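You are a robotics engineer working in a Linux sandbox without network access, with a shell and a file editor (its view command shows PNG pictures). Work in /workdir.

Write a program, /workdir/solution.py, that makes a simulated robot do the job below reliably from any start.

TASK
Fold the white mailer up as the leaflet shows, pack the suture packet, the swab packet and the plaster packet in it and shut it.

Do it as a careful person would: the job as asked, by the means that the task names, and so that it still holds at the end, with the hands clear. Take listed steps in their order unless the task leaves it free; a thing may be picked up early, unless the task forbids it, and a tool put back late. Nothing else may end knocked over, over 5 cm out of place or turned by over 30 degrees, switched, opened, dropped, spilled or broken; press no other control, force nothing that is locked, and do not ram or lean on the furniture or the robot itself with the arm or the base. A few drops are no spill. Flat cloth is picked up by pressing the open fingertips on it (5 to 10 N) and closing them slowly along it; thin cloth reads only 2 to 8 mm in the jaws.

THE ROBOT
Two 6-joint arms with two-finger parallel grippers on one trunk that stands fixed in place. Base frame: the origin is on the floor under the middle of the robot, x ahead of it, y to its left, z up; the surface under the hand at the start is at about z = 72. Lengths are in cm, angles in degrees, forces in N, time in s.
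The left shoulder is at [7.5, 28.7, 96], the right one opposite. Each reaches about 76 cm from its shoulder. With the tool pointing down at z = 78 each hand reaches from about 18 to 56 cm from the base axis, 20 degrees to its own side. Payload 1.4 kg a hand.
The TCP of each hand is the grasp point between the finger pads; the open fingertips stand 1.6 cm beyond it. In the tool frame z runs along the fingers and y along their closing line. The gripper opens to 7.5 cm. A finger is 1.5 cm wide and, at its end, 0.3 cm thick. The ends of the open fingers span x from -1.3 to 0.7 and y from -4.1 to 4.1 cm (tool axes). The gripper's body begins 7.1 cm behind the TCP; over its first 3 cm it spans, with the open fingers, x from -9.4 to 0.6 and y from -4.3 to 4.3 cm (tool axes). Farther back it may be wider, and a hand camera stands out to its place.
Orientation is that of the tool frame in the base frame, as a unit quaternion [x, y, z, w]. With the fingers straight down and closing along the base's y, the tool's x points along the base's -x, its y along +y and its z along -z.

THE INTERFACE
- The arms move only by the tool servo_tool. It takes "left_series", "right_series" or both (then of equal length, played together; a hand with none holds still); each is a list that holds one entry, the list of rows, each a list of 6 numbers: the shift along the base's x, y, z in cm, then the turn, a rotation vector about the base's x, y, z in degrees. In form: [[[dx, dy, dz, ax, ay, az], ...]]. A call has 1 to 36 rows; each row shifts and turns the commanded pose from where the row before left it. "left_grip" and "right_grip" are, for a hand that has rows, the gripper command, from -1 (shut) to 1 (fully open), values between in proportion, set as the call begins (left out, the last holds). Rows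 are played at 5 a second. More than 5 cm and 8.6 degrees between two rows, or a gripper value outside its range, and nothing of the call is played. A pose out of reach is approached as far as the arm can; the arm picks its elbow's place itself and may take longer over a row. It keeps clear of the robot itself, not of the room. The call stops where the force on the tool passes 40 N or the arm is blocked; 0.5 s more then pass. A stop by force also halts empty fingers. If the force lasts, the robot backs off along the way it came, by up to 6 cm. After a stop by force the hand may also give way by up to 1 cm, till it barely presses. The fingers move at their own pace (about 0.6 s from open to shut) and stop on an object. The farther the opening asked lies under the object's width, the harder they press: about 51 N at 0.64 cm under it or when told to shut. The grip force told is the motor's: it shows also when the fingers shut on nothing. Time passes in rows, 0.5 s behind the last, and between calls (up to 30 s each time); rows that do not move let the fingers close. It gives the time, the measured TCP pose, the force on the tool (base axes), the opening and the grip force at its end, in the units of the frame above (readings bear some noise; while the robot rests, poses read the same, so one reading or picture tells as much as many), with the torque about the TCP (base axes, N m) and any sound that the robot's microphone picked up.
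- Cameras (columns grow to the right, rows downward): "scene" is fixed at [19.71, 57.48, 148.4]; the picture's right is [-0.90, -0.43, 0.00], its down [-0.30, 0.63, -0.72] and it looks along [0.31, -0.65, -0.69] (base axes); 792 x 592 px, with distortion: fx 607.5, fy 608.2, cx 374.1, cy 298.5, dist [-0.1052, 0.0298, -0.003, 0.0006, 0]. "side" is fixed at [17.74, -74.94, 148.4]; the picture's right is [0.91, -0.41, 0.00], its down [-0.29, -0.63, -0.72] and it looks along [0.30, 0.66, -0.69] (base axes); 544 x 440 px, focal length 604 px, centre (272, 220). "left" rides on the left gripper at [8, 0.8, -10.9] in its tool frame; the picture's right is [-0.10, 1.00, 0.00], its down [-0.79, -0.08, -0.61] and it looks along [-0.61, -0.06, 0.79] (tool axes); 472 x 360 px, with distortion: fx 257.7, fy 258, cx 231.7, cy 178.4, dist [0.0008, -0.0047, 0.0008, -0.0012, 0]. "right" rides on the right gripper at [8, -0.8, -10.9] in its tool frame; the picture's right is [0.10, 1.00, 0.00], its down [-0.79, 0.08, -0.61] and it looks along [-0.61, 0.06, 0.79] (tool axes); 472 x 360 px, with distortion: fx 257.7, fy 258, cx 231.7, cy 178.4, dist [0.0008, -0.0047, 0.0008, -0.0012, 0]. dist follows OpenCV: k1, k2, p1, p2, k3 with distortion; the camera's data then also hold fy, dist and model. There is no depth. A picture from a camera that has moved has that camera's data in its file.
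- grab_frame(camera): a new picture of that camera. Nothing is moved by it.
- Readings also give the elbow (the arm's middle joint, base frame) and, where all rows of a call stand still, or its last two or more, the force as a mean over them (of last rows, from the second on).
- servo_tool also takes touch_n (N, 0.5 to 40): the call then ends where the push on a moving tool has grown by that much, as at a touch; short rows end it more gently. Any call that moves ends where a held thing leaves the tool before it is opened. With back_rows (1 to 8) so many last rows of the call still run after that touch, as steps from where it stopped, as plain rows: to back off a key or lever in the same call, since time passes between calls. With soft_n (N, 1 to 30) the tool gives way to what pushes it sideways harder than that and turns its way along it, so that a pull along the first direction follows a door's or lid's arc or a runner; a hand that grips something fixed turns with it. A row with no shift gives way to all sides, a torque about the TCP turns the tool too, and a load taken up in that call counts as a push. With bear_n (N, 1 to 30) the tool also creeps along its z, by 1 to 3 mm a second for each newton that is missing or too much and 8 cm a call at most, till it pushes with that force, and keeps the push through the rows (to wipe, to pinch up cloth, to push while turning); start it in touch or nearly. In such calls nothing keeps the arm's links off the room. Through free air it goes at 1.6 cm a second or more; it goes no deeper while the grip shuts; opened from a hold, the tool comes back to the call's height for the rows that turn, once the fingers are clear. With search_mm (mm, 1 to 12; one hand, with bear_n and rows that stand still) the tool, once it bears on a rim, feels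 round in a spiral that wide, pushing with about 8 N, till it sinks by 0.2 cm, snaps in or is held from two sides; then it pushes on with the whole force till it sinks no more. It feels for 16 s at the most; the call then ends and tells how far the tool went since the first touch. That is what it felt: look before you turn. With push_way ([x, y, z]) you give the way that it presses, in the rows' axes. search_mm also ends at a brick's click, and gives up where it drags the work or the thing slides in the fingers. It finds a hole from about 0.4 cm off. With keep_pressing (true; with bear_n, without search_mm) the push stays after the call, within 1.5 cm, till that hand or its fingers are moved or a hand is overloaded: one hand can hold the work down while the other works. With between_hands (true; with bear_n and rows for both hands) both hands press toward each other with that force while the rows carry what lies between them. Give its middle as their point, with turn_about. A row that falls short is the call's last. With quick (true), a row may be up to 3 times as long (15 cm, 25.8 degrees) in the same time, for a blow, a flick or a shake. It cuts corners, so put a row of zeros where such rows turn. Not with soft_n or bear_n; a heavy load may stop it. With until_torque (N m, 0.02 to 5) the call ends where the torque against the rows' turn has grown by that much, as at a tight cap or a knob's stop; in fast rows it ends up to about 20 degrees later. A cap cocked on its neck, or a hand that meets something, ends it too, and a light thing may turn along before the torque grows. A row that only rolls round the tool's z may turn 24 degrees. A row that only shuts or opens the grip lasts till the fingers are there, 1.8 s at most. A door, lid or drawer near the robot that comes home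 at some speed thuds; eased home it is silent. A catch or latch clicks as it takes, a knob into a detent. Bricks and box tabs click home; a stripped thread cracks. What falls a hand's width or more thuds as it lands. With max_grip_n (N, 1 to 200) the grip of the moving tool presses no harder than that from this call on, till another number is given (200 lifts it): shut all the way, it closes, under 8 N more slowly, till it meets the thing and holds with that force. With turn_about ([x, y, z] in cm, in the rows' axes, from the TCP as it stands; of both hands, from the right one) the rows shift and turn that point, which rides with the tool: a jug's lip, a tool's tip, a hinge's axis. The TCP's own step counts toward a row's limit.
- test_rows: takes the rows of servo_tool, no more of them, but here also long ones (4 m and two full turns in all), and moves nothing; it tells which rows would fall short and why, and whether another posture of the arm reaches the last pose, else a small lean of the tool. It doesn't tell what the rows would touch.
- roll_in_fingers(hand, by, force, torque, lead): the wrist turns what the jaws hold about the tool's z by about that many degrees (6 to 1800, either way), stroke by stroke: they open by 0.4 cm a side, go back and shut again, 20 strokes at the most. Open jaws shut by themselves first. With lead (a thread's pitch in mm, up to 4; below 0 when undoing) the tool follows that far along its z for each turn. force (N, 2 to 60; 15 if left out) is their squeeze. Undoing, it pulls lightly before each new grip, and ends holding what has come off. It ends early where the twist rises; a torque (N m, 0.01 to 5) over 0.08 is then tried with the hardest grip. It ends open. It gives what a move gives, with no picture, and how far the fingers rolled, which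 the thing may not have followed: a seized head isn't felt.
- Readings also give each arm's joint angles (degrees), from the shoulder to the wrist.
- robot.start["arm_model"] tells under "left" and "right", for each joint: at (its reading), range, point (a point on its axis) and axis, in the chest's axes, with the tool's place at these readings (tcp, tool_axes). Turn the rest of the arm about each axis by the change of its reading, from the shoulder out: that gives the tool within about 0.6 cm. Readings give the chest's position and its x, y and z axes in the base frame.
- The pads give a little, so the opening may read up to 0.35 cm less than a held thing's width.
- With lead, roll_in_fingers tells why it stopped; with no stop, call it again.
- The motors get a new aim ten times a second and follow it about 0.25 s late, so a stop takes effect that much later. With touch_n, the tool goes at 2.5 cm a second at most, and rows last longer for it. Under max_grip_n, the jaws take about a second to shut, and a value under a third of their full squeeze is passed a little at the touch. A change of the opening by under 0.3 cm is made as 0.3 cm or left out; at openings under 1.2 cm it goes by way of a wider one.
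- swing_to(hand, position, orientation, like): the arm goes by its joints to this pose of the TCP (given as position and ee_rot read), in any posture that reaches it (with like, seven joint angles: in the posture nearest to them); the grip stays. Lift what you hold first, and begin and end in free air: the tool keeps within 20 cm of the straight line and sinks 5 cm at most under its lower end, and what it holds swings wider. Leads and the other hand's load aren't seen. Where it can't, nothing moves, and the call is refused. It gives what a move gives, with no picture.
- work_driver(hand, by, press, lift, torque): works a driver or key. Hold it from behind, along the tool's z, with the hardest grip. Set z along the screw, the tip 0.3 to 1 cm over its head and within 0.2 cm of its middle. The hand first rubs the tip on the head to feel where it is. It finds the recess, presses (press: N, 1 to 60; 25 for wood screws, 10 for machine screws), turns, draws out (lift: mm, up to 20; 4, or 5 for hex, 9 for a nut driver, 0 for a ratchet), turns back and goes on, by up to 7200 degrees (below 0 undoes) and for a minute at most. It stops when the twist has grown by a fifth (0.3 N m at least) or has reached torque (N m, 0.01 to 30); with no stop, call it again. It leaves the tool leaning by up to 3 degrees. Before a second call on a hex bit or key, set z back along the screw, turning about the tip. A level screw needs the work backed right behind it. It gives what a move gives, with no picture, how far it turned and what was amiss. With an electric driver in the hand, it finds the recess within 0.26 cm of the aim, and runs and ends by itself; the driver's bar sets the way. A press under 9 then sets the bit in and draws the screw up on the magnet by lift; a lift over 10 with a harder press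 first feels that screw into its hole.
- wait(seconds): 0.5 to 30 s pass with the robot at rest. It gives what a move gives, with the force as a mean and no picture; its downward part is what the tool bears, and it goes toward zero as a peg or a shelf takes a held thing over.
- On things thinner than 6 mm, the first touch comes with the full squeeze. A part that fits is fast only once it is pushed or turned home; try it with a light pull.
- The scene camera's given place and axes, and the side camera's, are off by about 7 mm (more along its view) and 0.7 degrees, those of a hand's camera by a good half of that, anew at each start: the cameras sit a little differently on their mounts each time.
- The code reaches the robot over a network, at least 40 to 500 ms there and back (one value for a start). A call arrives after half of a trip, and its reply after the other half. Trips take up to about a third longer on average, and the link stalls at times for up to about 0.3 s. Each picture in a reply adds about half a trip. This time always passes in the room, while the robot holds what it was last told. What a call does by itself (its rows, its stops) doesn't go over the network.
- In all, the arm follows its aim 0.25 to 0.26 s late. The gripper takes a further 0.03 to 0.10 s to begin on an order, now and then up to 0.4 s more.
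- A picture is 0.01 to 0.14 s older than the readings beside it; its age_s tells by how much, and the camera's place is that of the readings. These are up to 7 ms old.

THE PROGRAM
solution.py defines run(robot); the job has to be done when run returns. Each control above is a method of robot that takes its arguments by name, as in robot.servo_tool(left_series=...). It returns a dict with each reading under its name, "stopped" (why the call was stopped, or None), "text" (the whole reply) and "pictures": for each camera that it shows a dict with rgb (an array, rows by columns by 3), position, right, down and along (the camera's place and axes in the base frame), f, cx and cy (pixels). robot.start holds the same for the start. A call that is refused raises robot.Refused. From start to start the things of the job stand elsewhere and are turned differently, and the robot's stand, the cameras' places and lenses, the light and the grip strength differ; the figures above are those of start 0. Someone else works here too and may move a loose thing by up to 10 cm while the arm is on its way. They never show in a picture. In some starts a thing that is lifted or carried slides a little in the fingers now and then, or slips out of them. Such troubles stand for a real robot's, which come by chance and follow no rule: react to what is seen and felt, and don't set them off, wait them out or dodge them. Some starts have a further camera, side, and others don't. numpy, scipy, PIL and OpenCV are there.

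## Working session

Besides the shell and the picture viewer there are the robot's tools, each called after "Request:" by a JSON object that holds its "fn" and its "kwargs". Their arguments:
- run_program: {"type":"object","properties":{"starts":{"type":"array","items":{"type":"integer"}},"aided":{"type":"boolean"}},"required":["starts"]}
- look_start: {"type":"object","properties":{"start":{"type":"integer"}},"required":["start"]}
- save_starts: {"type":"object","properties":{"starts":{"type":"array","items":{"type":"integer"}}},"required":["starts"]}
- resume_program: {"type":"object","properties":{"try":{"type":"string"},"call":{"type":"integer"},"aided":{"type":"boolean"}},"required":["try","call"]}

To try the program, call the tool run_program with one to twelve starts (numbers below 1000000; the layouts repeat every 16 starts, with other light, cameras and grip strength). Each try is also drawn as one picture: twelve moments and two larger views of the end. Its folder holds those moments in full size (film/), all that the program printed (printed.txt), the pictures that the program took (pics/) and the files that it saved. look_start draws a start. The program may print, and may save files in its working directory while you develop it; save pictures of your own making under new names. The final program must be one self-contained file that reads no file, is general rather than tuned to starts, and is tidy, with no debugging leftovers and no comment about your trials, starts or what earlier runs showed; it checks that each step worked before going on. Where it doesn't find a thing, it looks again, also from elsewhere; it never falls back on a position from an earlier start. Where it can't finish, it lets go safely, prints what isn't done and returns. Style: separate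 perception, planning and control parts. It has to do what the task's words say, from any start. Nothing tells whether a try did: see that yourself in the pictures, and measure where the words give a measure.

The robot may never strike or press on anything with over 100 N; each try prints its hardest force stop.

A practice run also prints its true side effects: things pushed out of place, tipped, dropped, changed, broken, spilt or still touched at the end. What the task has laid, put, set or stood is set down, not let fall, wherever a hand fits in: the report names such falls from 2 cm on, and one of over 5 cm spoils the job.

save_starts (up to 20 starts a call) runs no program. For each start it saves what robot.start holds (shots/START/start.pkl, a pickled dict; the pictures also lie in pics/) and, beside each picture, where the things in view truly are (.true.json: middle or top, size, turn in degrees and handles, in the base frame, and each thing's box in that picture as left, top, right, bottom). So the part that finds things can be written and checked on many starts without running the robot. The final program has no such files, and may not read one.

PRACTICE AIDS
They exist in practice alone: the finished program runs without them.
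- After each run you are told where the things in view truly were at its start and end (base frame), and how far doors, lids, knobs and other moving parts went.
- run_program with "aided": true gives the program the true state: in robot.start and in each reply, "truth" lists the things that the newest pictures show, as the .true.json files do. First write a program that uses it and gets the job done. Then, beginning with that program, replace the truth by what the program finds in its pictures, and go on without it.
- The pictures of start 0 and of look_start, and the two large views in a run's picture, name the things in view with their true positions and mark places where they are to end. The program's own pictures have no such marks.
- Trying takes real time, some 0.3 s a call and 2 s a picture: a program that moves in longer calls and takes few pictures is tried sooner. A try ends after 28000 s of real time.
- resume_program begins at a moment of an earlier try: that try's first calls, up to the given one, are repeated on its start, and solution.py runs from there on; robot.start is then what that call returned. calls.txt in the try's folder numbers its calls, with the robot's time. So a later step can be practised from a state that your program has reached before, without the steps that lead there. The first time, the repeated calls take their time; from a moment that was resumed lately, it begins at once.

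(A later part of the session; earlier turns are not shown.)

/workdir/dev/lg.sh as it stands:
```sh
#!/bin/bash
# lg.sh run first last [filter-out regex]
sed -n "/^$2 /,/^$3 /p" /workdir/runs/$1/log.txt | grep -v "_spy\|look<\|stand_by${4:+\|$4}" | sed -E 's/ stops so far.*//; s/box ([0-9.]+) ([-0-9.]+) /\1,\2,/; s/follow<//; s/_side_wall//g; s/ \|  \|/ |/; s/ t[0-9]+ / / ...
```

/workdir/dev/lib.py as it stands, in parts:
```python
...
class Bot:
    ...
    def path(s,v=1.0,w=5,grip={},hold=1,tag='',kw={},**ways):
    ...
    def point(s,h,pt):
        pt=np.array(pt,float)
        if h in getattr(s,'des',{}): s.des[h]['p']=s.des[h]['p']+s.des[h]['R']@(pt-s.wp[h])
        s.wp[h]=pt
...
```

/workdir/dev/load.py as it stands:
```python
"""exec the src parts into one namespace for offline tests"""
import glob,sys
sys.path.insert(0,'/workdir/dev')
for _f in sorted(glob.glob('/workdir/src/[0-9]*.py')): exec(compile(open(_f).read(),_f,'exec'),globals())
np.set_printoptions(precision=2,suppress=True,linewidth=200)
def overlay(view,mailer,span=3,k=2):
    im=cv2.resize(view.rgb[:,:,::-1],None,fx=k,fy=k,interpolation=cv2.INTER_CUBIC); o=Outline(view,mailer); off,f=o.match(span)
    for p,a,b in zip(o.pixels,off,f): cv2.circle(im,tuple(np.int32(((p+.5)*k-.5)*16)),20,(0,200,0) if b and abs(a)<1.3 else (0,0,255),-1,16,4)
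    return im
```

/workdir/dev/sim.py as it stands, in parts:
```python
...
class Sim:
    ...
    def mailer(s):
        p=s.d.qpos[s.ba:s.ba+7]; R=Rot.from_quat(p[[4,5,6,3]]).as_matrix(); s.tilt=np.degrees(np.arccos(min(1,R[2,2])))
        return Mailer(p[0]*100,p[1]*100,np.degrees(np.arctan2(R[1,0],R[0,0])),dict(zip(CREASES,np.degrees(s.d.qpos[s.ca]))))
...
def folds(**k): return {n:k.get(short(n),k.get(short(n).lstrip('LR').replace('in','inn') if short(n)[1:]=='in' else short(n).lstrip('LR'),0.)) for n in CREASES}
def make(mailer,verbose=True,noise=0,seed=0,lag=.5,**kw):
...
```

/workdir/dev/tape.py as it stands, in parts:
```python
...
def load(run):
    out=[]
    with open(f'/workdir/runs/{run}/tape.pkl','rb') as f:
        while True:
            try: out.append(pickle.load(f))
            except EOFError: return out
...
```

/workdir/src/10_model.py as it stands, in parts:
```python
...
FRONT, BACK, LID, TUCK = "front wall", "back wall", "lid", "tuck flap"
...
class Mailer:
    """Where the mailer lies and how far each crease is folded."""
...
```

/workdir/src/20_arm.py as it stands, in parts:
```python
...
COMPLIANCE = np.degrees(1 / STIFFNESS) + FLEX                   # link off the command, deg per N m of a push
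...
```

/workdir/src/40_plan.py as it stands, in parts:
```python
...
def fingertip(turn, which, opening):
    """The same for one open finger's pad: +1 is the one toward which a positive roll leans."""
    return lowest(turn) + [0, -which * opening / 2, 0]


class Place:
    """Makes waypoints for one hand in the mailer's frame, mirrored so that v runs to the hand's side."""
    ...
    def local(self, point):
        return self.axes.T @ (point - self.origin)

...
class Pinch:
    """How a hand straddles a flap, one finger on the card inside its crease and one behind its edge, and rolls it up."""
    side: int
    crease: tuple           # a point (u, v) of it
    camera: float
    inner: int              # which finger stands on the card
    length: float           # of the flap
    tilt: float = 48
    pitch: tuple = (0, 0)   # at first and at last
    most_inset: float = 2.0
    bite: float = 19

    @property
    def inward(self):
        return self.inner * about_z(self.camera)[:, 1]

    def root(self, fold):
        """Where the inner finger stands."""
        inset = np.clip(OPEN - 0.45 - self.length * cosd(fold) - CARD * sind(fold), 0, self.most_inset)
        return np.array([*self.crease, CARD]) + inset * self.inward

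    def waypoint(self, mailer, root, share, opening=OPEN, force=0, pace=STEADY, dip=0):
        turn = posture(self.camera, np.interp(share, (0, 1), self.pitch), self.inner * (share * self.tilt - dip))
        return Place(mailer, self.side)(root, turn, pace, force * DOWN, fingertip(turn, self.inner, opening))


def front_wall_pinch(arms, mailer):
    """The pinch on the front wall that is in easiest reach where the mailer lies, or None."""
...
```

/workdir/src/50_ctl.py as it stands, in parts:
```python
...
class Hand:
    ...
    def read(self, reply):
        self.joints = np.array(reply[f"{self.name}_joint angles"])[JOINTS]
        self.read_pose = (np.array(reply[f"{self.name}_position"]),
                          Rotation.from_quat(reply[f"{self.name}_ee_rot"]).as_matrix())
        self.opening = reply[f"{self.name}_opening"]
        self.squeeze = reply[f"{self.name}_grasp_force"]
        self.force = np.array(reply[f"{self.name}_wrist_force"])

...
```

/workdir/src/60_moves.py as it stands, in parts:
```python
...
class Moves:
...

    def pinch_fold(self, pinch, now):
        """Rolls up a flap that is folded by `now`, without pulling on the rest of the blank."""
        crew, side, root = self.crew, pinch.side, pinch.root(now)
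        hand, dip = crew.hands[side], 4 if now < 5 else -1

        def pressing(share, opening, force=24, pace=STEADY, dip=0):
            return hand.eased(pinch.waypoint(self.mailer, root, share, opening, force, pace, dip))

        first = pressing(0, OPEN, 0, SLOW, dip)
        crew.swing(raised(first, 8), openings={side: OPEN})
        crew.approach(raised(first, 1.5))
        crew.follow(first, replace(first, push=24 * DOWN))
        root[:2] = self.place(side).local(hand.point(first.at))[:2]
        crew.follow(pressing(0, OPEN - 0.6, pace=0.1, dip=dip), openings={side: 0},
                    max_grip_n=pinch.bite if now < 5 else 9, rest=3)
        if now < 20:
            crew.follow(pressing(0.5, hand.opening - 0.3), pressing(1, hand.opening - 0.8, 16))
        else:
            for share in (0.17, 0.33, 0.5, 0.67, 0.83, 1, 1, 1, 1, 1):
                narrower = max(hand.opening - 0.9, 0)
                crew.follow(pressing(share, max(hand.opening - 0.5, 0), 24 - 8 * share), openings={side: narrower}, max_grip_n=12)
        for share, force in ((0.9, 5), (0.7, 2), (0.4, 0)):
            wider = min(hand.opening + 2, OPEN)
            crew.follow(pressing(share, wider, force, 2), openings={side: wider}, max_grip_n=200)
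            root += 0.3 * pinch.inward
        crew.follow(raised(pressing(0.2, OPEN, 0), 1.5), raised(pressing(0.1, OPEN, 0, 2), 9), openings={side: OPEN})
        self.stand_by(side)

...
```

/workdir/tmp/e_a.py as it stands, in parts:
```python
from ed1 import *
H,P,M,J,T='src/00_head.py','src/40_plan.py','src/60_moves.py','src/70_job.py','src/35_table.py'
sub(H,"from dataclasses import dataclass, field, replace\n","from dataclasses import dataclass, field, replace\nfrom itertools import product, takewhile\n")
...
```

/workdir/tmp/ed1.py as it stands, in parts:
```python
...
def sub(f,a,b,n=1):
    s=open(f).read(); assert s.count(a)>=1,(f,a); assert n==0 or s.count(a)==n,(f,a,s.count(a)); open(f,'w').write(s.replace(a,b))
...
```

```bash
cd /workdir; grep -n "MARK" runs/054_start62/log.txt | head -20 | cut -d: -f2 | tr '\n' ';'; echo; W=150 dev/lg.sh 054_start62 90 250 'look<\|swing\|_packet\|set_down\|grip<\|MARK\|SEEN' | sed 's/send<follow //; s/the commanded pose.*//' | awk '{ if ($0 ~ /op7.5/ && $0 !~ /-2[0-9]\]/) next; print }' | head -70; echo; W=170 dev/lg.sh 054_start54 105 126 'look<\|swing' | sed 's/send<follow //; s/the commanded pose.*//'
```

```text
0 MARK finding the blank;54 MARK creasing an inner wall;54 MARK laying the mailer straight;54 MARK moving the suture packet aside;66 MARK moving the suture packet aside;79 MARK moving the swab packet aside;93 MARK laying the mailer straight;107 MARK laying the mailer straight;121 MARK laying the mailer straight;135 MARK laying the mailer straight;149 MARK laying the mailer straight;163 MARK laying the mailer straight;177 MARK laying the mailer straight;191 MARK laying the mailer straight;205 MARK laying the mailer straight;219 MARK laying the mailer straight;242 MARK laying the mailer straight;264 MARK creasing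 an inner wall;264 MARK laying the mailer straight;285 MARK creasing an inner wall;
97 35.3,0.6,125 | l [-4.4 5.4 0.2] F[-5 -1 -26] op7.4
98 35.3,0.6,125 | l [-5.4 5.5 0. ] F[5 -3 -21] op6.0 g16
99 35.0,1.3,123 | front=4 | l [-5.3 5.2 0.3] F[2 0 -12] op1.7
100 35.0,1.3,123 | l [-5.6 5.1 0.4] F[-1 0 -2] op3.7
101 34.9,1.2,123 | l [-5.5 5.1 0.4] F[1 0 1] op5.7
111 35.0,1.1,123 | l [-4.6 5.3 0.2] F[-3 -1 -26] op7.4
112 35.1,0.9,123 | l [-5.5 5.4 0. ] F[2 -2 -22] op5.9 g16
113 35.1,1.7,120 | l [-5.4 5.2 0.4] F[0 -1 -12] op1.3
114 35.1,1.7,120 | l [-5.4 5.2 0.3] F[-1 0 -3] op3.2
115 35.0,1.7,119 | l [-5.6 5.2 0.3] F[0 0 1] op5.2
116 35.2,1.4,120 | l [-4.8 5.3 0.4] F[-4 1 -1] op7.2
125 35.2,1.4,120 | l [-4.7 5.3 0.3] F[-5 0 -26] op7.4
126 35.2,1.2,120 T2 | l [-5.6 5.3 0. ] F[4 -4 -21] op5.7 g15
127 35.2,1.9,118 | l [-5.5 5.3 0.3] F[2 -1 -11] op1.3
128 35.2,1.9,118 | l [-5.8 5.1 0.5] F[-1 0 -3] op3.3
129 35.1,1.8,118 | l [-5.5 5.1 0.4] F[1 1 1] op5.2
130 35.2,1.5,118 | l [-5. 5.1 0.5] F[-5 -1 -1] op7.2
131 35.2,1.5,118 | l [-4.3 5. 9.1] F[-1 0 2] op7.2
138 35.2,1.5,118 | l [-5. 5.5 1.9] F[-1 0 -2] op7.2
139 35.2,1.5,118 | l [-4.5 5.4 0.3] F[-4 0 -27] op7.4
140 35.3,1.4,118 | l [-5.4 5.6 -0. ] F[5 -3 -21] op5.8 g15
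141 34.9,2.3,120 | l [-5.2 5.4 0.4] F[3 0 -10] op0.0
142 34.9,2.3,120 | l [-5.3 5.3 0.4] F[-1 0 -3] op2.0
143 34.8,2.5,120 | l [-5.4 5.2 0.3] F[0 0 1] op4.0
144 34.8,2.3,120 | l [-5. 5.2 0.5] F[-4 0 -1] op6.0
153 34.8,2.4,120 | l [-4.5 5.4 0.3] F[-5 -2 -27] op7.4
154 34.9,2.2,120 T2 | l [-5.5 5.5 -0. ] F[1 -3 -21] op5.8 g16
155 34.8,3.0,119 | l [-5.1 5.5 0.2] F[2 0 -12] op1.9
156 34.8,3.0,119 | l [-5.5 5.3 0.4] F[0 0 -2] op3.9
157 34.7,3.0,118 | l [-5.5 5.1 0.4] F[1 1 1] op5.9
167 34.7,2.9,118 | l [-4.5 5.4 0.2] F[-3 0 -27] op7.4
168 34.8,2.7,118 | l [-5.4 5.3 0.1] F[4 -1 -22] op5.9 g16
169 34.7,3.3,117 | front=7 | l [-5.1 5.4 0.3] F[3 -1 -12] op1.5
170 34.7,3.5,117 | l [-5.4 5.3 0.4] F[0 0 -2] op3.5
171 34.6,3.6,117 | l [-5.5 5.2 0.4] F[0 1 1] op5.5
181 34.5,3.7,116 | l [-4.3 5.5 -0. ] F[2 -2 -27] op7.5
182 34.5,3.7,116 | front=9 | l [-4.6 5.6 -0.1] F[4 -2 -20] op6.5 g9
183 34.3,4.4,115 | l [-5.2 5.5 0.3] F[2 -1 -9] op0.0
184 34.3,4.4,115 | l [-5.5 5.3 0.4] F[-2 0 -7] op1.9
185 34.3,4.5,115 | l [-5.6 5.3 0.4] F[1 0 1] op3.9
186 34.2,4.8,115 | l [-5.5 5.4 0.3] F[-3 -1 -2] op5.9
195 34.2,4.9,115 | l [-4. 5.3 -0. ] F[3 -1 -25] op7.5
196 34.2,4.9,115 | l [-4.2 5.4 -0. ] F[4 -4 -21] op7.0 g10
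197 34.0,5.7,114 | front=14 | l [-5.1 5.4 0.4] F[3 -1 -13] op3.5
198 34.0,5.7,114 | l [-5.3 5.1 0.4] F[1 0 -1] op5.5
209 33.8,6.0,113 | l [-4.3 5.4 0. ] F[0 -3 -27] op7.5
210 33.8,5.9,113 | l [-4.1 5.5 -0. ] F[5 -3 -21] op7.0 g6
211 33.7,6.6,112 | front=66 | l [-5.1 5.8 0.5] F[2 -3 -16] op5.7 g6
212 33.5,6.7,114 | front=31 | l [-5.2 5.5 0.4] F[-1 0 -3] op7.4
223 33.5,6.8,114 | l [-3.6 5.5 -0. ] F[2 -2 -25] op7.4
224 33.5,6.8,114 | front=84 | l [-3.9 5.6 0.1] F[-1 -3 -24] op1.6 g5
225 33.5,6.8,114 | front=100 | l [-3.6 5.6 -0. ] F[4 -2 -18] op1.4 g8
226 33.4,7.1,114 | front=104 | l [-4.3 5.6 0. ] F[5 -2 -14] op0.8
227 33.2,8.2,112 | front=112 | l [-4.9 5.6 0. ] F[4 -1 -15] op0.3 g13
228 33.3,8.3,112 | front=118 | l [-4.8 5.6 0. ] F[4 -8 -25] op0.3 g16
229 33.8,8.8,111 | front=124 | l [-4.9 5.7 0.1] F[0 -9 -28] op0.5 g15
230 34.6,8.8,109 | front=134 | l [-5.1 5.7 0.5] F[-4 -5 -26] op0.4 g12
231 34.6,8.8,109 | l [-5. 5.7 0.4] F[-5 -3 -27] op0.4 g11
232 34.6,8.8,110 | l [-4.9 5.9 0.4] F[-6 -3 -26] op0.4 g11
233 34.6,8.8,110 | l [-4.9 5.9 0.4] F[-5 -3 -28] op0.4 g11
234 34.6,8.8,110 | l [-4.9 5.9 0.4] F[-4 -4 -26] op0.4 g11
235 34.6,8.1,110 | front=111 | l [-5. 5.5 0.5] F[-1 1 -2] op2.4
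236 34.3,7.9,109 | front=81 | l [-5.1 5.8 0.5] F[0 0 2] op4.4
237 34.5,7.6,109 | front=76 | l [-4.2 6. 0.4] F[-3 0 0] op6.4
245 34.5,7.7,109 | l [-5.8 3.9 4. ] F[-1 -1 -1] op5.0
246 send<grip 34.9,6.7,108 | front=97 | l [-5. 3.8 4.1] F[0 -1 -1] op0.3 g27
247 36.9,-4.5,51 | l [-4.9 3.8 4.3] F[1 4 1] op0.3 g26
248 35.0,-0.1,-0 T2 | l [-4.9 4. 4.3] F[0 1 -1] op0.3 g26
249 send<grip 35.0,-0.1,-0 | front=77 | l [-5. 4. 4.3] F[-2 2 0] op5.0
250 35.0,-0.1,-0 | l [-4.9 3.8 12.4] F[0 -1 1] op5.0

105 46.5,-14.0,-60 | r [-5.4 5.5 1. ] F[4 3 -19] op4.9 g8
106 46.5,-14.0,-60 | r [-5.4 5.5 1. ] F[4 2 -18] op4.9 g8
107 46.5,-14.0,-60 | r [-5.4 5.5 1. ] F[3 3 -18] op4.9 g8
108 46.5,-14.0,-60 | front=97 | r [-5.3 5.6 0.9] F[3 0 -17] op4.1
109 46.6,-14.5,-59 | front=60 | r [-5.1 5.5 0.6] F[0 4 -3] op6.0
110 46.7,-14.5,-59 | front=50 | r [-5.1 5.6 0.5] F[2 0 0] op7.5
111 46.7,-14.6,-59 | r [-4.3 5.1 0.7] F[1 -4 -1] op7.5
112 46.7,-14.6,-59 | r [-3.8 5.4 9.2] F[0 0 2] op7.5
116 SEEN 2v 2.4s 0.98/611 d 0.06 0.08 -0.4 
116 MARK laying the mailer straight
119 46.7,-14.6,-59 | r [-3.3 5.2 1.8] F[0 0 -1] op7.5
120 46.7,-14.6,-59 | r [-3.1 5.9 0.4] F[-1 1 -28] op7.5
121 46.6,-14.4,-59 | front=72 | r [-3.3 5.7 0.3] F[-2 2 -22] op3.8 g2
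122 46.6,-14.4,-59 | front=88 | r [-3.4 5.8 0.4] F[1 3 -22] op3.0
123 46.6,-14.4,-59 | front=103 | r [-3.4 5.9 0.4] F[1 2 -21] op2.1
124 46.6,-14.4,-59 | front=118 | r [-3.9 6. 0.6] F[2 2 -25] op1.5 g6
125 47.2,-15.2,-58 | front=107 | r [-5.6 5.9 0.9] F[1 0 -1] op1.1 g2 STOP 1 force on the tool passed its limit at 40 N (the readings are from after the stop);
125 TROUBLE stopped in row 1 force on the tool passed its limit at 40 N (the readings are from after the stop); 
126 47.3,-15.5,-58 | front=86 | r [-6.5 5.3 1.4] F[0 1 -3] op3.6
```

```bash
cd /workdir; cat > tmp/pf.py <<'EOF'
import re,glob,sys
pat=re.compile(r'box ([\d.]+) (-?[\d.]+) (-?\d+).*\| ([lr]) \[\s*([-\d.]+)\s+([-\d.]+)\s+([-\d.]+)\s*\] F\[\s*(-?\d+)\s+(-?\d+)\s+(-?\d+)\] op([\d.]+)(?: g(\d+))?')
for run in sorted(sum([glob.glob(f'/workdir/runs/{a}_*') for a in sys.argv[1:]],[])):
    L=open(run+'/log.txt').read().split('\n'); f=0; on=False
    for i,l in enumerate(L):
        if 'MARK' in l: on='laying' in l
        if 'SEEN' in l: continue
        m=re.search(r'front=(-?\d+)',l)
        if m: f=int(m[1])
        m=pat.search(l)
        if on and m and f<5 and int(m[10])<-20 and float(m[11])>7.2 and -6<float(m[5])<-3:
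            a,b,c=pat.search(L[i-1]),pat.search(L[i+1]),pat.search(L[i+2])
            if not(b and c): continue
            r=re.search(r'front=(-?\d+)',L[i+2])
            print(run[-11:],f'yaw{m[3]:>4} {m[4]} v{m[6]:>4} air u{a[5]} land u{m[5]} z{m[7]} Fu{m[8]:>2} Fz{m[10]} | u{b[5]} z{b[7]} Fu{b[8]} op{b[11]} g{b[12]} | u{c[5]} op{c[11]} ->',r[1] if r else '-')
EOF
python3 tmp/pf.py 050 053 054 | sort -t'>' -k2 -n
```

```text
050_start20 yaw-173 r v-5.3 air u-4.8 land u-4.5 z0.3 Fu-6 Fz-27 | u-5.4 z0.1 Fu5 op4.7 g15 | u-5.9 op0.0 -> -
050_start20 yaw-174 r v-5.1 air u-4.6 land u-4.3 z0.3 Fu-3 Fz-28 | u-5.2 z0.1 Fu4 op4.8 g15 | u-5.7 op0.0 -> -
050_start20 yaw-174 r v-5.1 air u-4.7 land u-4.4 z0.4 Fu-4 Fz-28 | u-5.3 z0.1 Fu4 op4.7 g15 | u-6.4 op4.4 -> -
050_start20 yaw-175 r v-5.2 air u-4.5 land u-4.4 z0.4 Fu-7 Fz-28 | u-5.2 z0.1 Fu4 op4.8 g16 | u-5.7 op0.0 -> -
050_start20 yaw-176 r v-5.3 air u-4.4 land u-3.8 z0.4 Fu-8 Fz-30 | u-5.1 z0.2 Fu3 op4.9 g16 | u-5.4 op0.0 -> -
054_start52 yaw 176 r v-5.3 air u-4.8 land u-4.7 z0.3 Fu-7 Fz-27 | u-5.4 z0.1 Fu3 op6.0 g16 | u-5.2 op1.7 -> -
054_start52 yaw 177 r v-5.3 air u-4.7 land u-4.3 z0.2 Fu-3 Fz-27 | u-5.1 z-0. Fu4 op6.1 g16 | u-5.3 op1.2 -> -
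054_start52 yaw-177 r v-5.5 air u-6. land u-3.4 z-0.5 Fu-1 Fz-23 | u-6.7 z0. Fu-1 op2.2 g4 | u-6.5 op0.0 -> -
054_start62 yaw 118 l v 5.4 air u-5. land u-4.5 z0.3 Fu-4 Fz-27 | u-5.4 z-0. Fu5 op5.8 g15 | u-5.2 op0.0 -> -
054_start62 yaw 120 l v 5.3 air u-4.9 land u-4.7 z0.3 Fu-5 Fz-26 | u-5.6 z0. Fu4 op5.7 g15 | u-5.5 op1.3 -> -
054_start62 yaw 120 l v 5.4 air u-4.9 land u-4.5 z0.3 Fu-5 Fz-27 | u-5.5 z-0. Fu1 op5.8 g16 | u-5.1 op1.9 -> -
054_start62 yaw 123 l v 5.3 air u-5. land u-4.6 z0.2 Fu-3 Fz-26 | u-5.5 z0. Fu2 op5.9 g16 | u-5.4 op1.3 -> -
054_start52 yaw 179 r v-5.3 air u-4.7 land u-4.4 z0.2 Fu-4 Fz-26 | u-5.4 z0. Fu5 op6.0 g16 | u-5.9 op0.2 -> 3
054_start62 yaw 125 l v 5.4 air u-4.9 land u-4.4 z0.2 Fu-5 Fz-26 | u-5.4 z0. Fu5 op6.0 g16 | u-5.3 op1.7 -> 4
050_start24 yaw  17 l v 5.6 air u-4.8 land u-4.7 z-0. Fu-2 Fz-25 | u-4.8 z-0. Fu1 op7.1 g16 | u-5.5 op0.0 -> 7
054_start62 yaw 118 l v 5.4 air u-4.9 land u-4.5 z0.2 Fu-3 Fz-27 | u-5.4 z0.1 Fu4 op5.9 g16 | u-5.1 op1.5 -> 7
054_start50 yaw  12 l v -5. air u-4.7 land u-4.5 z0.3 Fu 0 Fz-28 | u-4.6 z0.2 Fu1 op6.8 g16 | u-5.8 op2.6 -> 9
054_start52 yaw 175 r v-5.3 air u-4.6 land u-4.2 z0. Fu 2 Fz-26 | u-4.2 z0.1 Fu5 op7.0 g9 | u-4.5 op3.0 -> 10
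054_start60 yaw 106 r v-6.1 air u-4.6 land u-4.4 z0.1 Fu 0 Fz-27 | u-4.4 z0.2 Fu1 op7.0 g15 | u-5.7 op0.7 -> 10
053_start34 yaw  12 l v 6.3 air u-4.9 land u-4.7 z0.2 Fu 1 Fz-27 | u-4.8 z0.2 Fu2 op6.8 g16 | u-5.8 op3.5 -> 13
050_start16 yaw  -7 r v 6.4 air u-4.8 land u-5.2 z0.3 Fu-5 Fz-30 | u-5.9 z0.3 Fu-1 op6.0 g15 | u-5.7 op5.9 -> 49
054_start48 yaw  -7 r v 6.2 air u-4.7 land u-5.1 z0.2 Fu-4 Fz-30 | u-5.7 z0.4 Fu1 op6.0 g14 | u-5.6 op5.8 -> 49
050_start27 yaw   2 r v-4.9 air u-4.9 land u-5.2 z-0. Fu 2 Fz-26 | u-5.3 z0.1 Fu-1 op6.5 g15 | u-5.6 op5.9 -> 50
050_start28 yaw 106 r v-6.2 air u-4.7 land u-4.6 z0.2 Fu-2 Fz-26 | u-4.7 z0.2 Fu1 op6.9 g15 | u-5.5 op5.9 -> 51
054_start56 yaw  15 l v 6.2 air u-4.5 land u-4.7 z-0.1 Fu-4 Fz-27 | u-4.9 z0. Fu0 op6.6 g15 | u-5.6 op5.9 -> 51
050_start20 yaw-178 r v-5.7 air u-4.3 land u-4.3 z0.2 Fu-8 Fz-28 | u-4.8 z0.2 Fu4 op5.6 g15 | u-4. op5.6 -> 52
050_start21 yaw  23 l v 6.2 air u-4.8 land u-4.8 z0.3 Fu-4 Fz-29 | u-4.9 z0.2 Fu0 op5.7 g16 | u-4.9 op5.6 -> 52
050_start22 yaw -63 r v 5.9 air u-4.8 land u-4.7 z0.4 Fu-6 Fz-28 | u-4.8 z0.3 Fu0 op6.1 g16 | u-5.1 op5.9 -> 52
050_start25 yaw  -5 r v 6.1 air u-4.6 land u-4.5 z0.2 Fu 1 Fz-26 | u-4.6 z0.2 Fu2 op6.8 g15 | u-5.6 op5.9 -> 52
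053_start36 yaw-179 r v-5.4 air u-4.6 land u-4.4 z0.1 Fu-4 Fz-28 | u-5.4 z-0. Fu5 op6.1 g15 | u-5.7 op5.6 -> 52
053_start40 yaw  17 l v 5.3 air u-4.6 land u-4.6 z0.1 Fu-3 Fz-24 | u-4.6 z-0. Fu1 op7.1 g15 | u-5.7 op5.8 -> 52
050_start30 yaw 125 l v 5.5 air u-4.8 land u-4.5 z0.2 Fu-4 Fz-26 | u-5.6 z-0.1 Fu1 op5.7 g15 | u-5.9 op5.4 -> 53
053_start33 yaw   7 r v-4.9 air u-4.9 land u-5.2 z0.1 Fu-6 Fz-30 | u-6.3 z0.2 Fu0 op5.7 g16 | u-5.7 op5.6 -> 53
053_start38 yaw -63 r v  6. air u-4.6 land u-4.5 z0.4 Fu-4 Fz-27 | u-4.6 z0.4 Fu2 op6.8 g16 | u-5.6 op5.9 -> 53
054_start53 yaw  23 l v 6.1 air u-4.8 land u-4.7 z0.3 Fu-2 Fz-30 | u-4.7 z0.3 Fu1 op6.8 g16 | u-5.9 op5.6 -> 53
054_start54 yaw -62 r v 5.9 air u-4.6 land u-4.6 z0.4 Fu-2 Fz-28 | u-4.6 z0.4 Fu1 op6.8 g17 | u-5.7 op5.7 -> 53
050_start17 yaw   7 r v -5. air u-5. land u-5.4 z0.2 Fu-4 Fz-28 | u-6.4 z0.2 Fu-1 op5.5 g16 | u-5.9 op5.5 -> 54
053_start37 yaw  23 l v 6.3 air u-4.8 land u-4.9 z0.3 Fu-2 Fz-28 | u-5. z0.3 Fu1 op6.6 g15 | u-6.1 op5.3 -> 54
053_start39 yaw -20 r v 6.2 air u-5. land u-4.9 z0.2 Fu-6 Fz-29 | u-5.1 z0.2 Fu1 op6.4 g15 | u-5.8 op5.5 -> 54
053_start45 yaw -18 r v 6.4 air u-4.6 land u-4.4 z0.3 Fu-1 Fz-26 | u-4.4 z0.3 Fu2 op7.0 g16 | u-6. op5.5 -> 54
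053_start46 yaw 124 l v 5.4 air u-4.8 land u-4.2 z0.2 Fu-4 Fz-26 | u-5.3 z-0. Fu5 op5.7 g15 | u-5.9 op5.2 -> 54
054_start61 yaw -19 r v-4.9 air u-4.8 land u-4.8 z0.4 Fu-1 Fz-29 | u-4.9 z0.3 Fu0 op6.4 g16 | u-5.6 op5.9 -> 54
054_start63 yaw   0 l v  6. air u-4.8 land u-4.9 z0. Fu-6 Fz-28 | u-5.7 z0. Fu0 op6.0 g17 | u-5.8 op5.5 -> 54
053_start35 yaw  -2 l v 6.4 air u-4.8 land u-4.9 z0.1 Fu-1 Fz-25 | u-5. z0. Fu0 op6.8 g15 | u-6. op5.7 -> 55
054_start55 yaw -20 r v 6.2 air u-4.7 land u-4.7 z0.2 Fu-6 Fz-28 | u-5. z0.2 Fu0 op6.5 g16 | u-5.8 op5.6 -> 55
050_start29 yaw -18 r v 6.2 air u-4.7 land u-4.6 z0.4 Fu 1 Fz-29 | u-4.7 z0.3 Fu2 op6.8 g17 | u-5.8 op5.7 -> 56
050_start18 yaw  12 l v 6.3 air u-4.9 land u-4.8 z0.2 Fu 0 Fz-28 | u-4.9 z0.2 Fu0 op6.8 g17 | u-5.9 op5.6 -> 57
053_start43 yaw   1 r v-4.6 air u-4.5 land u-4.8 z0.1 Fu 0 Fz-27 | u-5. z0.1 Fu1 op6.9 g16 | u-5.6 op5.8 -> 58
054_start59 yaw   2 r v-4.7 air u-4.5 land u-5. z-0. Fu 1 Fz-26 | u-5.1 z0. Fu1 op7.0 g16 | u-5.7 op5.8 -> 58
```

```bash
cd /workdir; cat tmp/w3.py; cat dev/sim.py
```

```text
import sys; sys.path.insert(0,'/workdir/dev')
from sim import *
import load; load.COMPLIANCE[:]=np.degrees(1/load.STIFFNESS)+load.FLEX
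sim,job=make(Mailer(42.5,0,0,folds(front=69,back=59,fe=74,be=74,Lin=15,Rout=30,Rtop=2,Rin=20)),verbose=True)
load.COMPLIANCE[:]=np.degrees(1/load.STIFFNESS)+load.FLEX
sim.top[CREASES.index('right wall top')]=30
job.survey=job.locate; job.stand_by(*SIDES); job.station=job.mailer.pose
job.lock_side_wall(RIGHT)
"""Own MuJoCo stand-in of robot + mailer, for designing moves. Sim(start, mailer) acts as `robot`."""
import mujoco, pickle, copy
from load import *
import geo
from scipy.spatial.transform import Rotation as Rot
ST=pickle.load(open('/workdir/shots/10/start.pkl','rb'))
def f(v): return ' '.join(f'{x:.5f}' for x in np.ravel(v))
def short(n): return n.replace('white mailer ','').replace('right ','R').replace('left ','L').replace(' wall','').replace('wall ','').replace('front ear','fe').replace('back ear','be').replace('lid wing','wing').replace(' flap','').replace('outer','out').replace('inner','in')
def clen(n): return {'front':18.2,'back':18.2,'lid':16.7,'tuck':15.8,'fe':5.5,'be':5.5,'out':10.8,'top':10.3,'in':10.3,'wing':9.5}[short(n).lstrip('LR')]
PACK={'suture':(9.5,4.8),'swab':(7,5.4),'plaster':(8.5,4.2)}
class Sim:
    class Refused(Exception): pass
    def __init__(s,mailer,q0=None,packets={},mu=1.3,lag=.5,card=.45):
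        s.arm={h:Arm(ST,g) for h,g in(('left',1),('right',-1))}; A='';B='';ACT='';EQ=''; s.verts={}
        def mesh(name,v,extra):
            nonlocal A
            A+=f'<mesh name="{name}" vertex="{f(v/100)}"/>'; s.verts[name]=v
            return f'<geom name="{name}" type="mesh" mesh="{name}" {extra}/>'
        for h,a in s.arm.items():
            P=geo.arm_parts(geo.KIN[h],h,a.home,0); on={1:['upper'],2:['fore','elbow'],3:['j4','l4','j5'],4:[],5:['plate','motor','crank','bar','cam']}
            ex=f'contype="2" conaffinity="0" priority="1" mass="0.001" condim="3" friction="{mu}"'
            for i in range(6):
                B+=f'<body name="{h}{i}" gravcomp="1"><inertial pos="{f(a.points[i]/100)}" mass=".05" diaginertia=".001 .001 .001"/><joint name="{h}{i}" pos="{f(a.points[i]/100)}" axis="{f(a.axes[i])}" armature="{STIFFNESS[i]*.002}" damping="{STIFFNESS[i]*.08}" frictionloss="{STIFFNESS[i]*np.radians(FRICTION_LAG[i])*lag}" solreffriction=".004 1" solimpfriction=".99 .999 .001"/>'
                for k in on.get(i,[]): B+=mesh(f'{h[0]}.{k}',P[k],ex)
                ACT+=f'<position name="{h}{i}" joint="{h}{i}" kp="{STIFFNESS[i]}"/>'
            for sg,n in((1,'fa'),(-1,'fb')):
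                B+=f'<body name="{h}{n}" gravcomp="1"><inertial pos="{f(a.tcp/100)}" mass=".03" diaginertia="1e-5 1e-5 1e-5"/><joint name="{h}{n}" type="slide" axis="{f(sg*a.tool[:,1])}" range="0 .0375" armature=".3" damping="20"/>'+''.join(mesh(f'{h[0]}.{n}{j}',P[f'{n}{j}'],ex) for j in range(4))+'</body>'
            B+='</body>'*6; ACT+=f'<position name="{h}g" joint="{h}fa" kp="16000" kv="100" forcerange="-100 100"/>'; EQ+=f'<joint joint1="{h}fa" joint2="{h}fb" solref=".004 1" solimp=".99 .999 .001"/>'
        def panel(n):
            p=PANELS[n]; o=p.outline
            x=f'<body name="{short(n)}">'+('<freejoint name="box"/>' if n=='floor' else f'<joint name="{short(n)}" pos="{f([p.crease[0]/100,p.crease[1]/100,.0015])}" axis="{f([*p.axis,0])}" range="-40 172" armature="2e-5" damping="{clen(n)*3e-4}" stiffness=".5" frictionloss=".001" solreffriction=".004 1" solimpfriction=".99 .999 .001"/>')
            ex=f'contype="1" conaffinity="3" density="150" friction="{card}" condim="3"'
            if short(n) in('Lin','Rin'): o=o-[0,.08]*np.sign(o)*(np.abs(o)>20)
            if len(o)==4 and 'inner' not in n:
                lo,hi=o.min(0),o.max(0); s.verts[short(n)]=np.array([[*a,z] for a in o for z in(0,.3)])
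                x+=f'<geom name="{short(n)}" type="box" pos="{f([*(lo+hi)/200,.0015])}" size="{f([*(hi-lo)/200,.0015])}" {ex}/>'
            else: x+=mesh(short(n),np.array([[*a,z] for a in o for z in(0,.3)]),ex)
            return x+''.join(panel(c) for c in CREASES if PANELS[c].parent==n)+'</body>'
        B+=panel('floor')
        for n,(x,y,yaw) in packets.items():
            L,W=PACK[n]; s.verts[n]=geo.boxv([-L/2,L/2],[-W/2,W/2],[-.8,.8]); B+=f'<body name="{n}" pos="{x/100} {y/100} .728" euler="0 0 {yaw}"><freejoint/><geom name="{n}" type="box" size="{L/200} {W/200} .008" mass=".015" contype="1" conaffinity="3" friction=".5"/></body>'
        s.m=m=mujoco.MjModel.from_xml_string(f'<mujoco><option timestep=".002" integrator="implicitfast" cone="elliptic" impratio="20"/><default><geom solref=".004 1" solimp=".97 .999 .0005"/></default><asset>{A}</asset><worldbody><geom name="table" type="plane" pos="0 0 .72" size="2 2 .1" contype="1" conaffinity="3" friction=".45"/>{B}</worldbody><actuator>{ACT}</actuator><equality>{EQ}</equality></mujoco>')
        s.d=d=mujoco.MjData(m); adr=lambda n:m.joint(n).qposadr[0]
        s.ja={h:[adr(f'{h}{i}') for i in range(6)] for h in s.arm}; s.ca=np.array([adr(short(n)) for n in CREASES]); s.cj=np.array([m.joint(short(n)).id for n in CREASES]); s.ba=adr('box')
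        s.My=np.array([clen(n)*.007 for n in CREASES]); s.rest=np.array([mailer.folds[n] for n in CREASES],float); s.top=s.rest/.56+10; s.locked=set()
        d.qpos[s.ca]=np.radians(s.rest); d.qpos[s.ba:s.ba+7]=[*mailer.origin/100,cosd(mailer.yaw/2),0,0,sind(mailer.yaw/2)]
        s.q={};s.cmd={};s.g={};s.gt={}
        for h,g in(('left',1),('right',-1)):
            w=parked(g); a=s.arm[h]; s.q[h]=a.solve(w.point,w.turn,np.array(ST[h+'_joint angles'])[JOINTS],TIP,a.limits); s.cmd[h]=a.pose(s.q[h]); s.g[h]=s.gt[h]=7.5
            d.qpos[s.ja[h]]=np.radians(s.q[h]-a.home); d.qpos[adr(h+'fa')]=d.qpos[adr(h+'fb')]=.0375
        for side in(1,-1):
            if mailer.folds[part(side,'wall top')]==90: s.locked.add(side)
        s.n=0; s.film=[]; s.touch={}; s.guard=[]; s.tick(); s.start=dict(ST,**s.reply())
    def mailer(s):
        p=s.d.qpos[s.ba:s.ba+7]; R=Rot.from_quat(p[[4,5,6,3]]).as_matrix(); s.tilt=np.degrees(np.arccos(min(1,R[2,2])))
        return Mailer(p[0]*100,p[1]*100,np.degrees(np.arctan2(R[1,0],R[0,0])),dict(zip(CREASES,np.degrees(s.d.qpos[s.ca]))))
    def tick(s):
        m,d=s.m,s.d; th=np.degrees(d.qpos[s.ca]); s.top=np.maximum(s.top,np.abs(th)); rg=.44*s.top+5.6; s.rest=np.clip(s.rest,th-rg,th+rg)
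        k=s.My*np.interp(s.top,(12,28),(s.unbroken,1))/np.radians(rg); rest=s.rest.copy(); m.dof_frictionloss[m.jnt_dofadr[s.cj]]=s.My*.12
        for side in(1,-1):
            i=[CREASES.index(part(side,n)) for n in('outer wall','wall top','inner wall')]
            if side not in s.locked and abs(th[i[0]]-90)<7 and abs(th[i].sum()-270)<6: s.locked.add(side); s.sound='click'
            if side in s.locked: k[i]=3; rest[i]=90
        m.jnt_stiffness[s.cj]=k; m.qpos_spring[s.ca]=np.radians(rest)
        for h,a in s.arm.items():
            i=m.actuator(h+'0').id; d.ctrl[i:i+6]=np.radians(s.q[h]-a.home); s.g[h]+=np.clip(s.gt[h]-s.g[h],-.2,.2); d.ctrl[i+6]=s.g[h]/200-(.003 if s.g[h]<.01 else 0)
        mujoco.mj_step(m,d,10)
    def note(s):
        m,d=s.m,s.d; F=np.zeros(6); tot={}
        for i,c in enumerate(d.contact):
            a,b=sorted(m.geom(g).name for g in c.geom); 
            if '.' in b: a,b=b,a
            if '.' in a or s.all and 'table' not in(a,b):
                mujoco.mj_contactForce(m,d,i,F); tot[a+'>'+b]=tot.get(a+'>'+b,0)+np.linalg.norm(F[:3])
        for k,v in tot.items():
            if v>.05: s.touch[k]=max(s.touch.get(k,0),v)
        s.film.append((s.n,d.qpos.copy()))
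        if s.watch and len(s.film)%s.every==0:
            M=s.mailer(); t=' '.join(f'{k}:{v:.1f}' for k,v in tot.items() if v>.05 and k[0] in s.who)
            if t: print('    ',s.n,f'{M.x:.1f} {M.yaw:.1f} T{s.tilt:.0f}',' '.join(f'{short(n)}={v:.0f}' for n,v in M.folds.items() if short(n) in s.watch),t)
    unbroken=3; watch=(); every=2; who='l'
    all=False; check=True; avoid=()
    def reply(s,**more):
        r=dict(stopped=None,t=s.d.time,pictures={},**more)
        if getattr(s,'sound',None): r['heard']=s.sound; s.sound=None
        for h,a in s.arm.items():
            q=np.degrees(s.d.qpos[s.ja[h]])+a.home; p,R=a.pose(q)
            r.update({h+'_position':p,h+'_ee_rot':Rot.from_matrix(R).as_quat(),h+'_joint angles':np.insert(q,2,0),h+'_opening':round(s.d.joint(h+'fa').qpos[0]*200,2),h+'_wrist_force':np.zeros(3),h+'_grasp_force':max(0,-s.d.actuator(h+'g').force[0]/2)})
        return r
    def servo_tool(s,max_grip_n=None,**a):
        s.n+=1; s.touch={}; s.guard=[]; H=[h for h in s.arm if h+'_series' in a]; n=len(a[H[0]+'_series'][0]); worst=[(9,),(9,),(9,)]; more={}
        for h in H:
            if h+'_grip' in a: s.gt[h]=(a[h+'_grip']+1)*3.75
            if max_grip_n: s.m.actuator(h+'g').forcerange=np.array([-2,2])*min(max_grip_n,51)
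        for i in range(n):
            q0=dict(s.q); q1=dict(s.q)
            for h in H:
                r=np.array(a[h+'_series'][0][i]); s.cmd[h]=s.cmd[h][0]+r[:3],rotation(r[3:])@s.cmd[h][1]
                q=s.arm[h].solve(*s.cmd[h],s.q[h],np.zeros(3),s.arm[h].limits+[[-2],[2]])
                if q is None: more['out of reach']=1
                else: q1[h]=q
            for t in np.arange(1,11)/10: s.q={h:q0[h]+t*(q1[h]-q0[h]) for h in q0}; s.tick()
            s.note()
            if s.check and (i%3==0 or i==n-1):
                A={h:geo.arm_parts(geo.KIN[h],h,s.q[h],s.g[h]) for h in s.q}
                worst[0]=min(worst[0],geo.nearest(A['left'],A['right'],3),key=lambda x:x[0])
                for h in H: worst[1]=min(worst[1],geo.nearest({k:v for k,v in A[h].items() if k!='upper'},{'beam':geo.BEAM},3),key=lambda x:x[0])
                if s.avoid:
                    B={n:s.verts[n]@s.d.xmat[s.m.geom(n).bodyid[0]].reshape(3,3).T+s.d.xpos[s.m.geom(n).bodyid[0]]*100 for n in s.avoid}
                    for h in H: worst[2]=min(worst[2],geo.nearest({k:v for k,v in A[h].items() if k!='upper'},B,3),key=lambda x:x[0])
        s.guard=[f'GUARD {w[0]:.1f} {w[1]} {w[2]}' for w in worst if w[0]<2.5]
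        for _ in range(25): s.tick()
        s.note(); return s.reply(**more)
    def wait(s,seconds):
        s.n+=1; s.touch={}; s.guard=[]
        for _ in range(int(seconds*50)): s.tick()
        s.note(); return s.reply()
    def picture(s,qpos,eye,at=(0,0,6),f=620,W=400,H=310):
        m=s.m; d=mujoco.MjData(m); d.qpos[:]=qpos; mujoco.mj_kinematics(m,d); parts=[]; c=np.r_[qpos[s.ba:s.ba+2]*100,72]
        for n,v in s.verts.items():
            if n[2:] in('upper','elbow','fore'): continue
            b=m.geom(n).bodyid[0]; col=(200,140,110) if n[:2]=='l.' else (110,180,110) if n[:2]=='r.' else (170,220,255) if n[1:] in('fe','be','wing') else (255,230,200) if n[1:] in('in','top') else (60,60,230) if n in PACK else (250,250,250)
            parts.append((v@d.xmat[b].reshape(3,3).T+d.xpos[b]*100,col))
        return geo.draw(geo.vcam(c+eye,c+at,f,W,H),parts)
    def strip(s,first=0,last=10**9,k=8,eye=(-42,8,34),cols=4,**kw):
        fr=[x for x in s.film if first<=x[0]<=last]; ims=[]
        for i in np.linspace(0,len(fr)-1,k).astype(int):
            im=s.picture(fr[i][1],np.array(eye),**kw); cv2.putText(im,str(fr[i][0]),(4,16),0,.5,(0,0,255),1); ims.append(im)
        cv2.imwrite('/workdir/tmp/m.png',np.vstack([np.hstack(ims[i:i+cols]) for i in range(0,k,cols)]))
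def folds(**k): return {n:k.get(short(n),k.get(short(n).lstrip('LR').replace('in','inn') if short(n)[1:]=='in' else short(n).lstrip('LR'),0.)) for n in CREASES}
def make(mailer,verbose=True,noise=0,seed=0,lag=.5,**kw):
    "a Job on a fresh sim, located by the truth"
    import load
    load.SAG[:]=0; load.FLEX[:]=0; load.BACKLASH[:]=0
    sim=Sim(mailer,lag=1,**kw); job=Job(sim); rng=np.random.default_rng(seed); last={}
    def locate(*a,**k):
        m=sim.mailer(); e=rng.normal(size=3)*noise*[.5,.5,2]; job.mailer=Mailer(m.x+e[0],m.y+e[1],m.yaw+e[2],{n:v+rng.normal()*noise*8 for n,v in m.folds.items()})
    for hand in job.crew.hands.values(): hand.arm.errors[12:15]=rng.normal(size=3)*noise; hand.arm.errors[3:6]=rng.normal(size=3)*noise
    job.locate=locate; locate(); take=job.crew.take
    def logged(r):
        m=sim.mailer(); ch={n:v for n,v in m.folds.items() if abs(v-last.get(n,mailer.folds[n]))>2}; last.update(ch)
        if verbose and (ch or sim.touch or sim.guard): print(f"{sim.n} t{r['t']:.0f} box {m.x:.1f} {m.y:.1f} {m.yaw:.1f}{' TILT%.0f'%sim.tilt if sim.tilt>2 else ''} |",' '.join(f'{short(n)}={v:.0f}' for n,v in ch.items()),'|',' '.join(f'{k}:{v:.1f}' for k,v in sim.touch.items()),*sim.guard,r.get('heard',''))
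        return take(r)
    job.crew.take=logged
    return sim,job

def step(sim,job,label,fn,ok=()):
    "runs fn; prints the state after it, and the hand contacts (max force), those of other parts than fingers marked"
    T={}; G={}; take=job.crew.take; m0=sim.mailer(); top=dict(m0.folds); tilt=[0]; n0=sim.n+1; S=[]
    def logged(r):
        for k,v in sim.touch.items():
            a,b=k.split('>'); k=(a[0] if a[2:4] in('fa','fb') else '!'+a if '.' in a else a)+'>'+b
            if v>T.get(k,(0,))[0]: T[k]=(v,sim.n)
        for g in sim.guard: _,d,*w=g.split(); w='-'.join(w); G[w]=min(G.get(w,(9,)),(float(d),sim.n))
        m=sim.mailer(); tilt[0]=max(tilt[0],sim.tilt); S.extend([r['heard']] if r.get('heard') else []); return take(r)
    job.crew.take=logged; f0=len(sim.film); job.locate()
    try: fn()
    except Trouble as e: print('  TROUBLE',e)
    job.crew.take=take; m=sim.mailer(); Q=np.degrees([q[sim.ca] for _,q in sim.film[f0:]]).reshape(-1,len(CREASES))
    ch=[f'{short(n)}={m.folds[n]:.0f}({lo:.0f}..{hi:.0f})' for n,lo,hi in zip(CREASES,Q.min(0),Q.max(0)) if hi-lo>6] if len(Q) else []
    print(f"{label} [{n0}-{sim.n}] t{sim.d.time:.0f} box {m.x:.1f} {m.y:.1f} {m.yaw:.0f}{' T%d'%tilt[0] if tilt[0]>2 else ''}",*ch,'|',*[f'{k}:{v:.0f}@{n}' for k,(v,n) in T.items() if k not in ok and v>.3],*[f'G:{k}={d}@{n}' for k,(d,n) in G.items()],*S)
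```

```bash
cd /workdir; cat > tmp/ed2.py <<'EOF'
from ed1 import *
f='src/60_moves.py'
sub(f,'''    def pinch_fold(self, pinch, now):
        """Rolls up a flap that is folded by `now`, without pulling on the rest of the blank."""
        crew, side, root = self.crew, pinch.side, pinch.root(now)
        hand, dip = crew.hands[side], 4 if now < 5 else -1
''','''    def pinch_fold(self, pinch, now):
        """Rolls up a flap that is folded by `now`, without pulling on the rest of the blank."""
        crew, side, root = self.crew, pinch.side, pinch.root(now)
        hand, dip = crew.hands[side], pinch.dip if now < 5 else -1
''')
sub('src/40_plan.py','''    bite: float = 19
''','''    bite: float = 19
    dip: float = 4          # of the outer finger, so that it gets behind the edge of a flap that lies flat
''')
EOF
cat tmp/ed1.py | head -20; PYTHONPATH=tmp python3 tmp/ed2.py; cat > tmp/w4.py <<'EOF'
import sys; sys.path.insert(0,'/workdir/dev')
from sim import *
import load
for pose in [(35,1,125),(44.5,-14.6,175),(42,-15,15)][int(sys.argv[1]):int(sys.argv[2])]:
  for dip in (6,4,2):
    sim,job=make(Mailer(*pose),verbose=False,mu=1.0); load.COMPLIANCE[:]=np.degrees(1/load.STIFFNESS); sim.check=False
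    job.stand_by=lambda *a:None
    arms={s:h.arm for s,h in job.crew.hands.items()}; p=replace(front_wall_pinch(arms,job.mailer),dip=dip); out=[]
    take=job.crew.take
    def logged(r):
        take(r); h=job.crew.hands[p.side]; m=sim.mailer()
        if 3<=sim.n<=5: out.append(f"u{Place(m,p.side).local(h.point(fingertip(h.pose()[1],p.inner,h.opening)*[1,p.side,1]))[0]:.1f} op{h.opening:.1f} f{m.folds[FRONT]:.0f} "+' '.join(f'{k[2:]}:{v:.0f}' for k,v in sim.touch.items()))
    job.crew.take=logged
    job.pinch_fold(p,0); print(pose,dip,p.side,p.camera,' | '.join(out),'->',round(sim.mailer().folds[FRONT]),flush=True)
EOF
time python3 tmp/w4.py 0 3 2>&1 | cut -c1-330
```

```text
import re
def sub(f,a,b,n=1):
    s=open(f).read(); assert s.count(a)>=1,(f,a); assert n==0 or s.count(a)==n,(f,a,s.count(a)); open(f,'w').write(s.replace(a,b))
def between(f,a,b,new):
    s=open(f).read(); i=s.index(a); j=s.index(b,i) if b else len(s); open(f,'w').write(s[:i]+new+s[j:])
(35, 1, 125) 6 1 270 u-4.8 op7.4 f0 fa0>table:30 | u-7.1 op4.6 f0 fa0>table:29 fa0>front:20 fb0>front:35 | u-6.8 op3.8 f54 fa0>front:29 fb0>front:39 -> 26
(35, 1, 125) 4 1 270 u-4.8 op7.4 f-0 fa0>table:29 | u-5.9 op5.8 f0 fa0>front:19 fb0>front:32 | u-6.9 op3.5 f54 fa0>front:32 fb0>front:33 -> 26
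(35, 1, 125) 2 1 270 u-4.7 op7.5 f0 fb0>floor:28 | u-4.8 op6.9 f1 fa0>table:5 fa0>front:20 fb0>floor:32 | u-6.2 op4.8 f51 fa0>front:25 fb0>floor:31 fb0>front:28 -> 24
(44.5, -14.6, 175) 6 -1 90 u-4.8 op7.4 f0 fa0>table:32 | u-7.1 op4.5 f0 fa0>table:29 fa0>front:20 fb0>front:36 | u-6.5 op4.2 f55 fa0>front:30 fb0>front:39 -> 27
(44.5, -14.6, 175) 4 -1 90 u-4.8 op7.4 f0 fa0>table:30 | u-6.0 op5.7 f0 fa0>front:19 fb0>front:32 | u-6.4 op4.4 f55 fa0>front:32 fb0>front:33 -> 28
(44.5, -14.6, 175) 2 -1 90 u-4.6 op7.5 f0 fb0>floor:26 fa0>table:2 | u-4.8 op6.9 f1 fa0>table:4 fa0>front:19 fb0>floor:32 | u-6.2 op4.9 f52 fa0>front:26 fb0>floor:31 fb0>front:28 -> 24
(42, -15, 15) 6 1 90 u-4.8 op7.4 f0 fb0>table:26 fa0>floor:4 | u-5.6 op6.1 f0 fb0>table:13 fa0>floor:27 fb0>front:21 fa0>front:13 | u-5.6 op5.7 f53 fa0>floor:16 fa0>front:31 fb0>front:27 -> 26
(42, -15, 15) 4 1 90 u-4.8 op7.5 f0 fb0>table:18 fa0>floor:11 | u-4.9 op6.7 f0 fb0>table:3 fa0>floor:32 fb0>front:20 | u-5.6 op5.7 f52 fa0>floor:34 fb0>front:30 fa0>front:30 -> 26
(42, -15, 15) 2 1 90 u-4.7 op7.5 f0 fa0>floor:21 fb0>table:7 | u-4.9 op6.8 f1 fb0>table:2 fa0>floor:31 fb0>front:20 | u-5.6 op5.7 f52 fa0>floor:34 fb0>front:26 fa0>front:31 -> 26
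real	0m11.134s
user	0m11.210s
sys	0m0.064s
```

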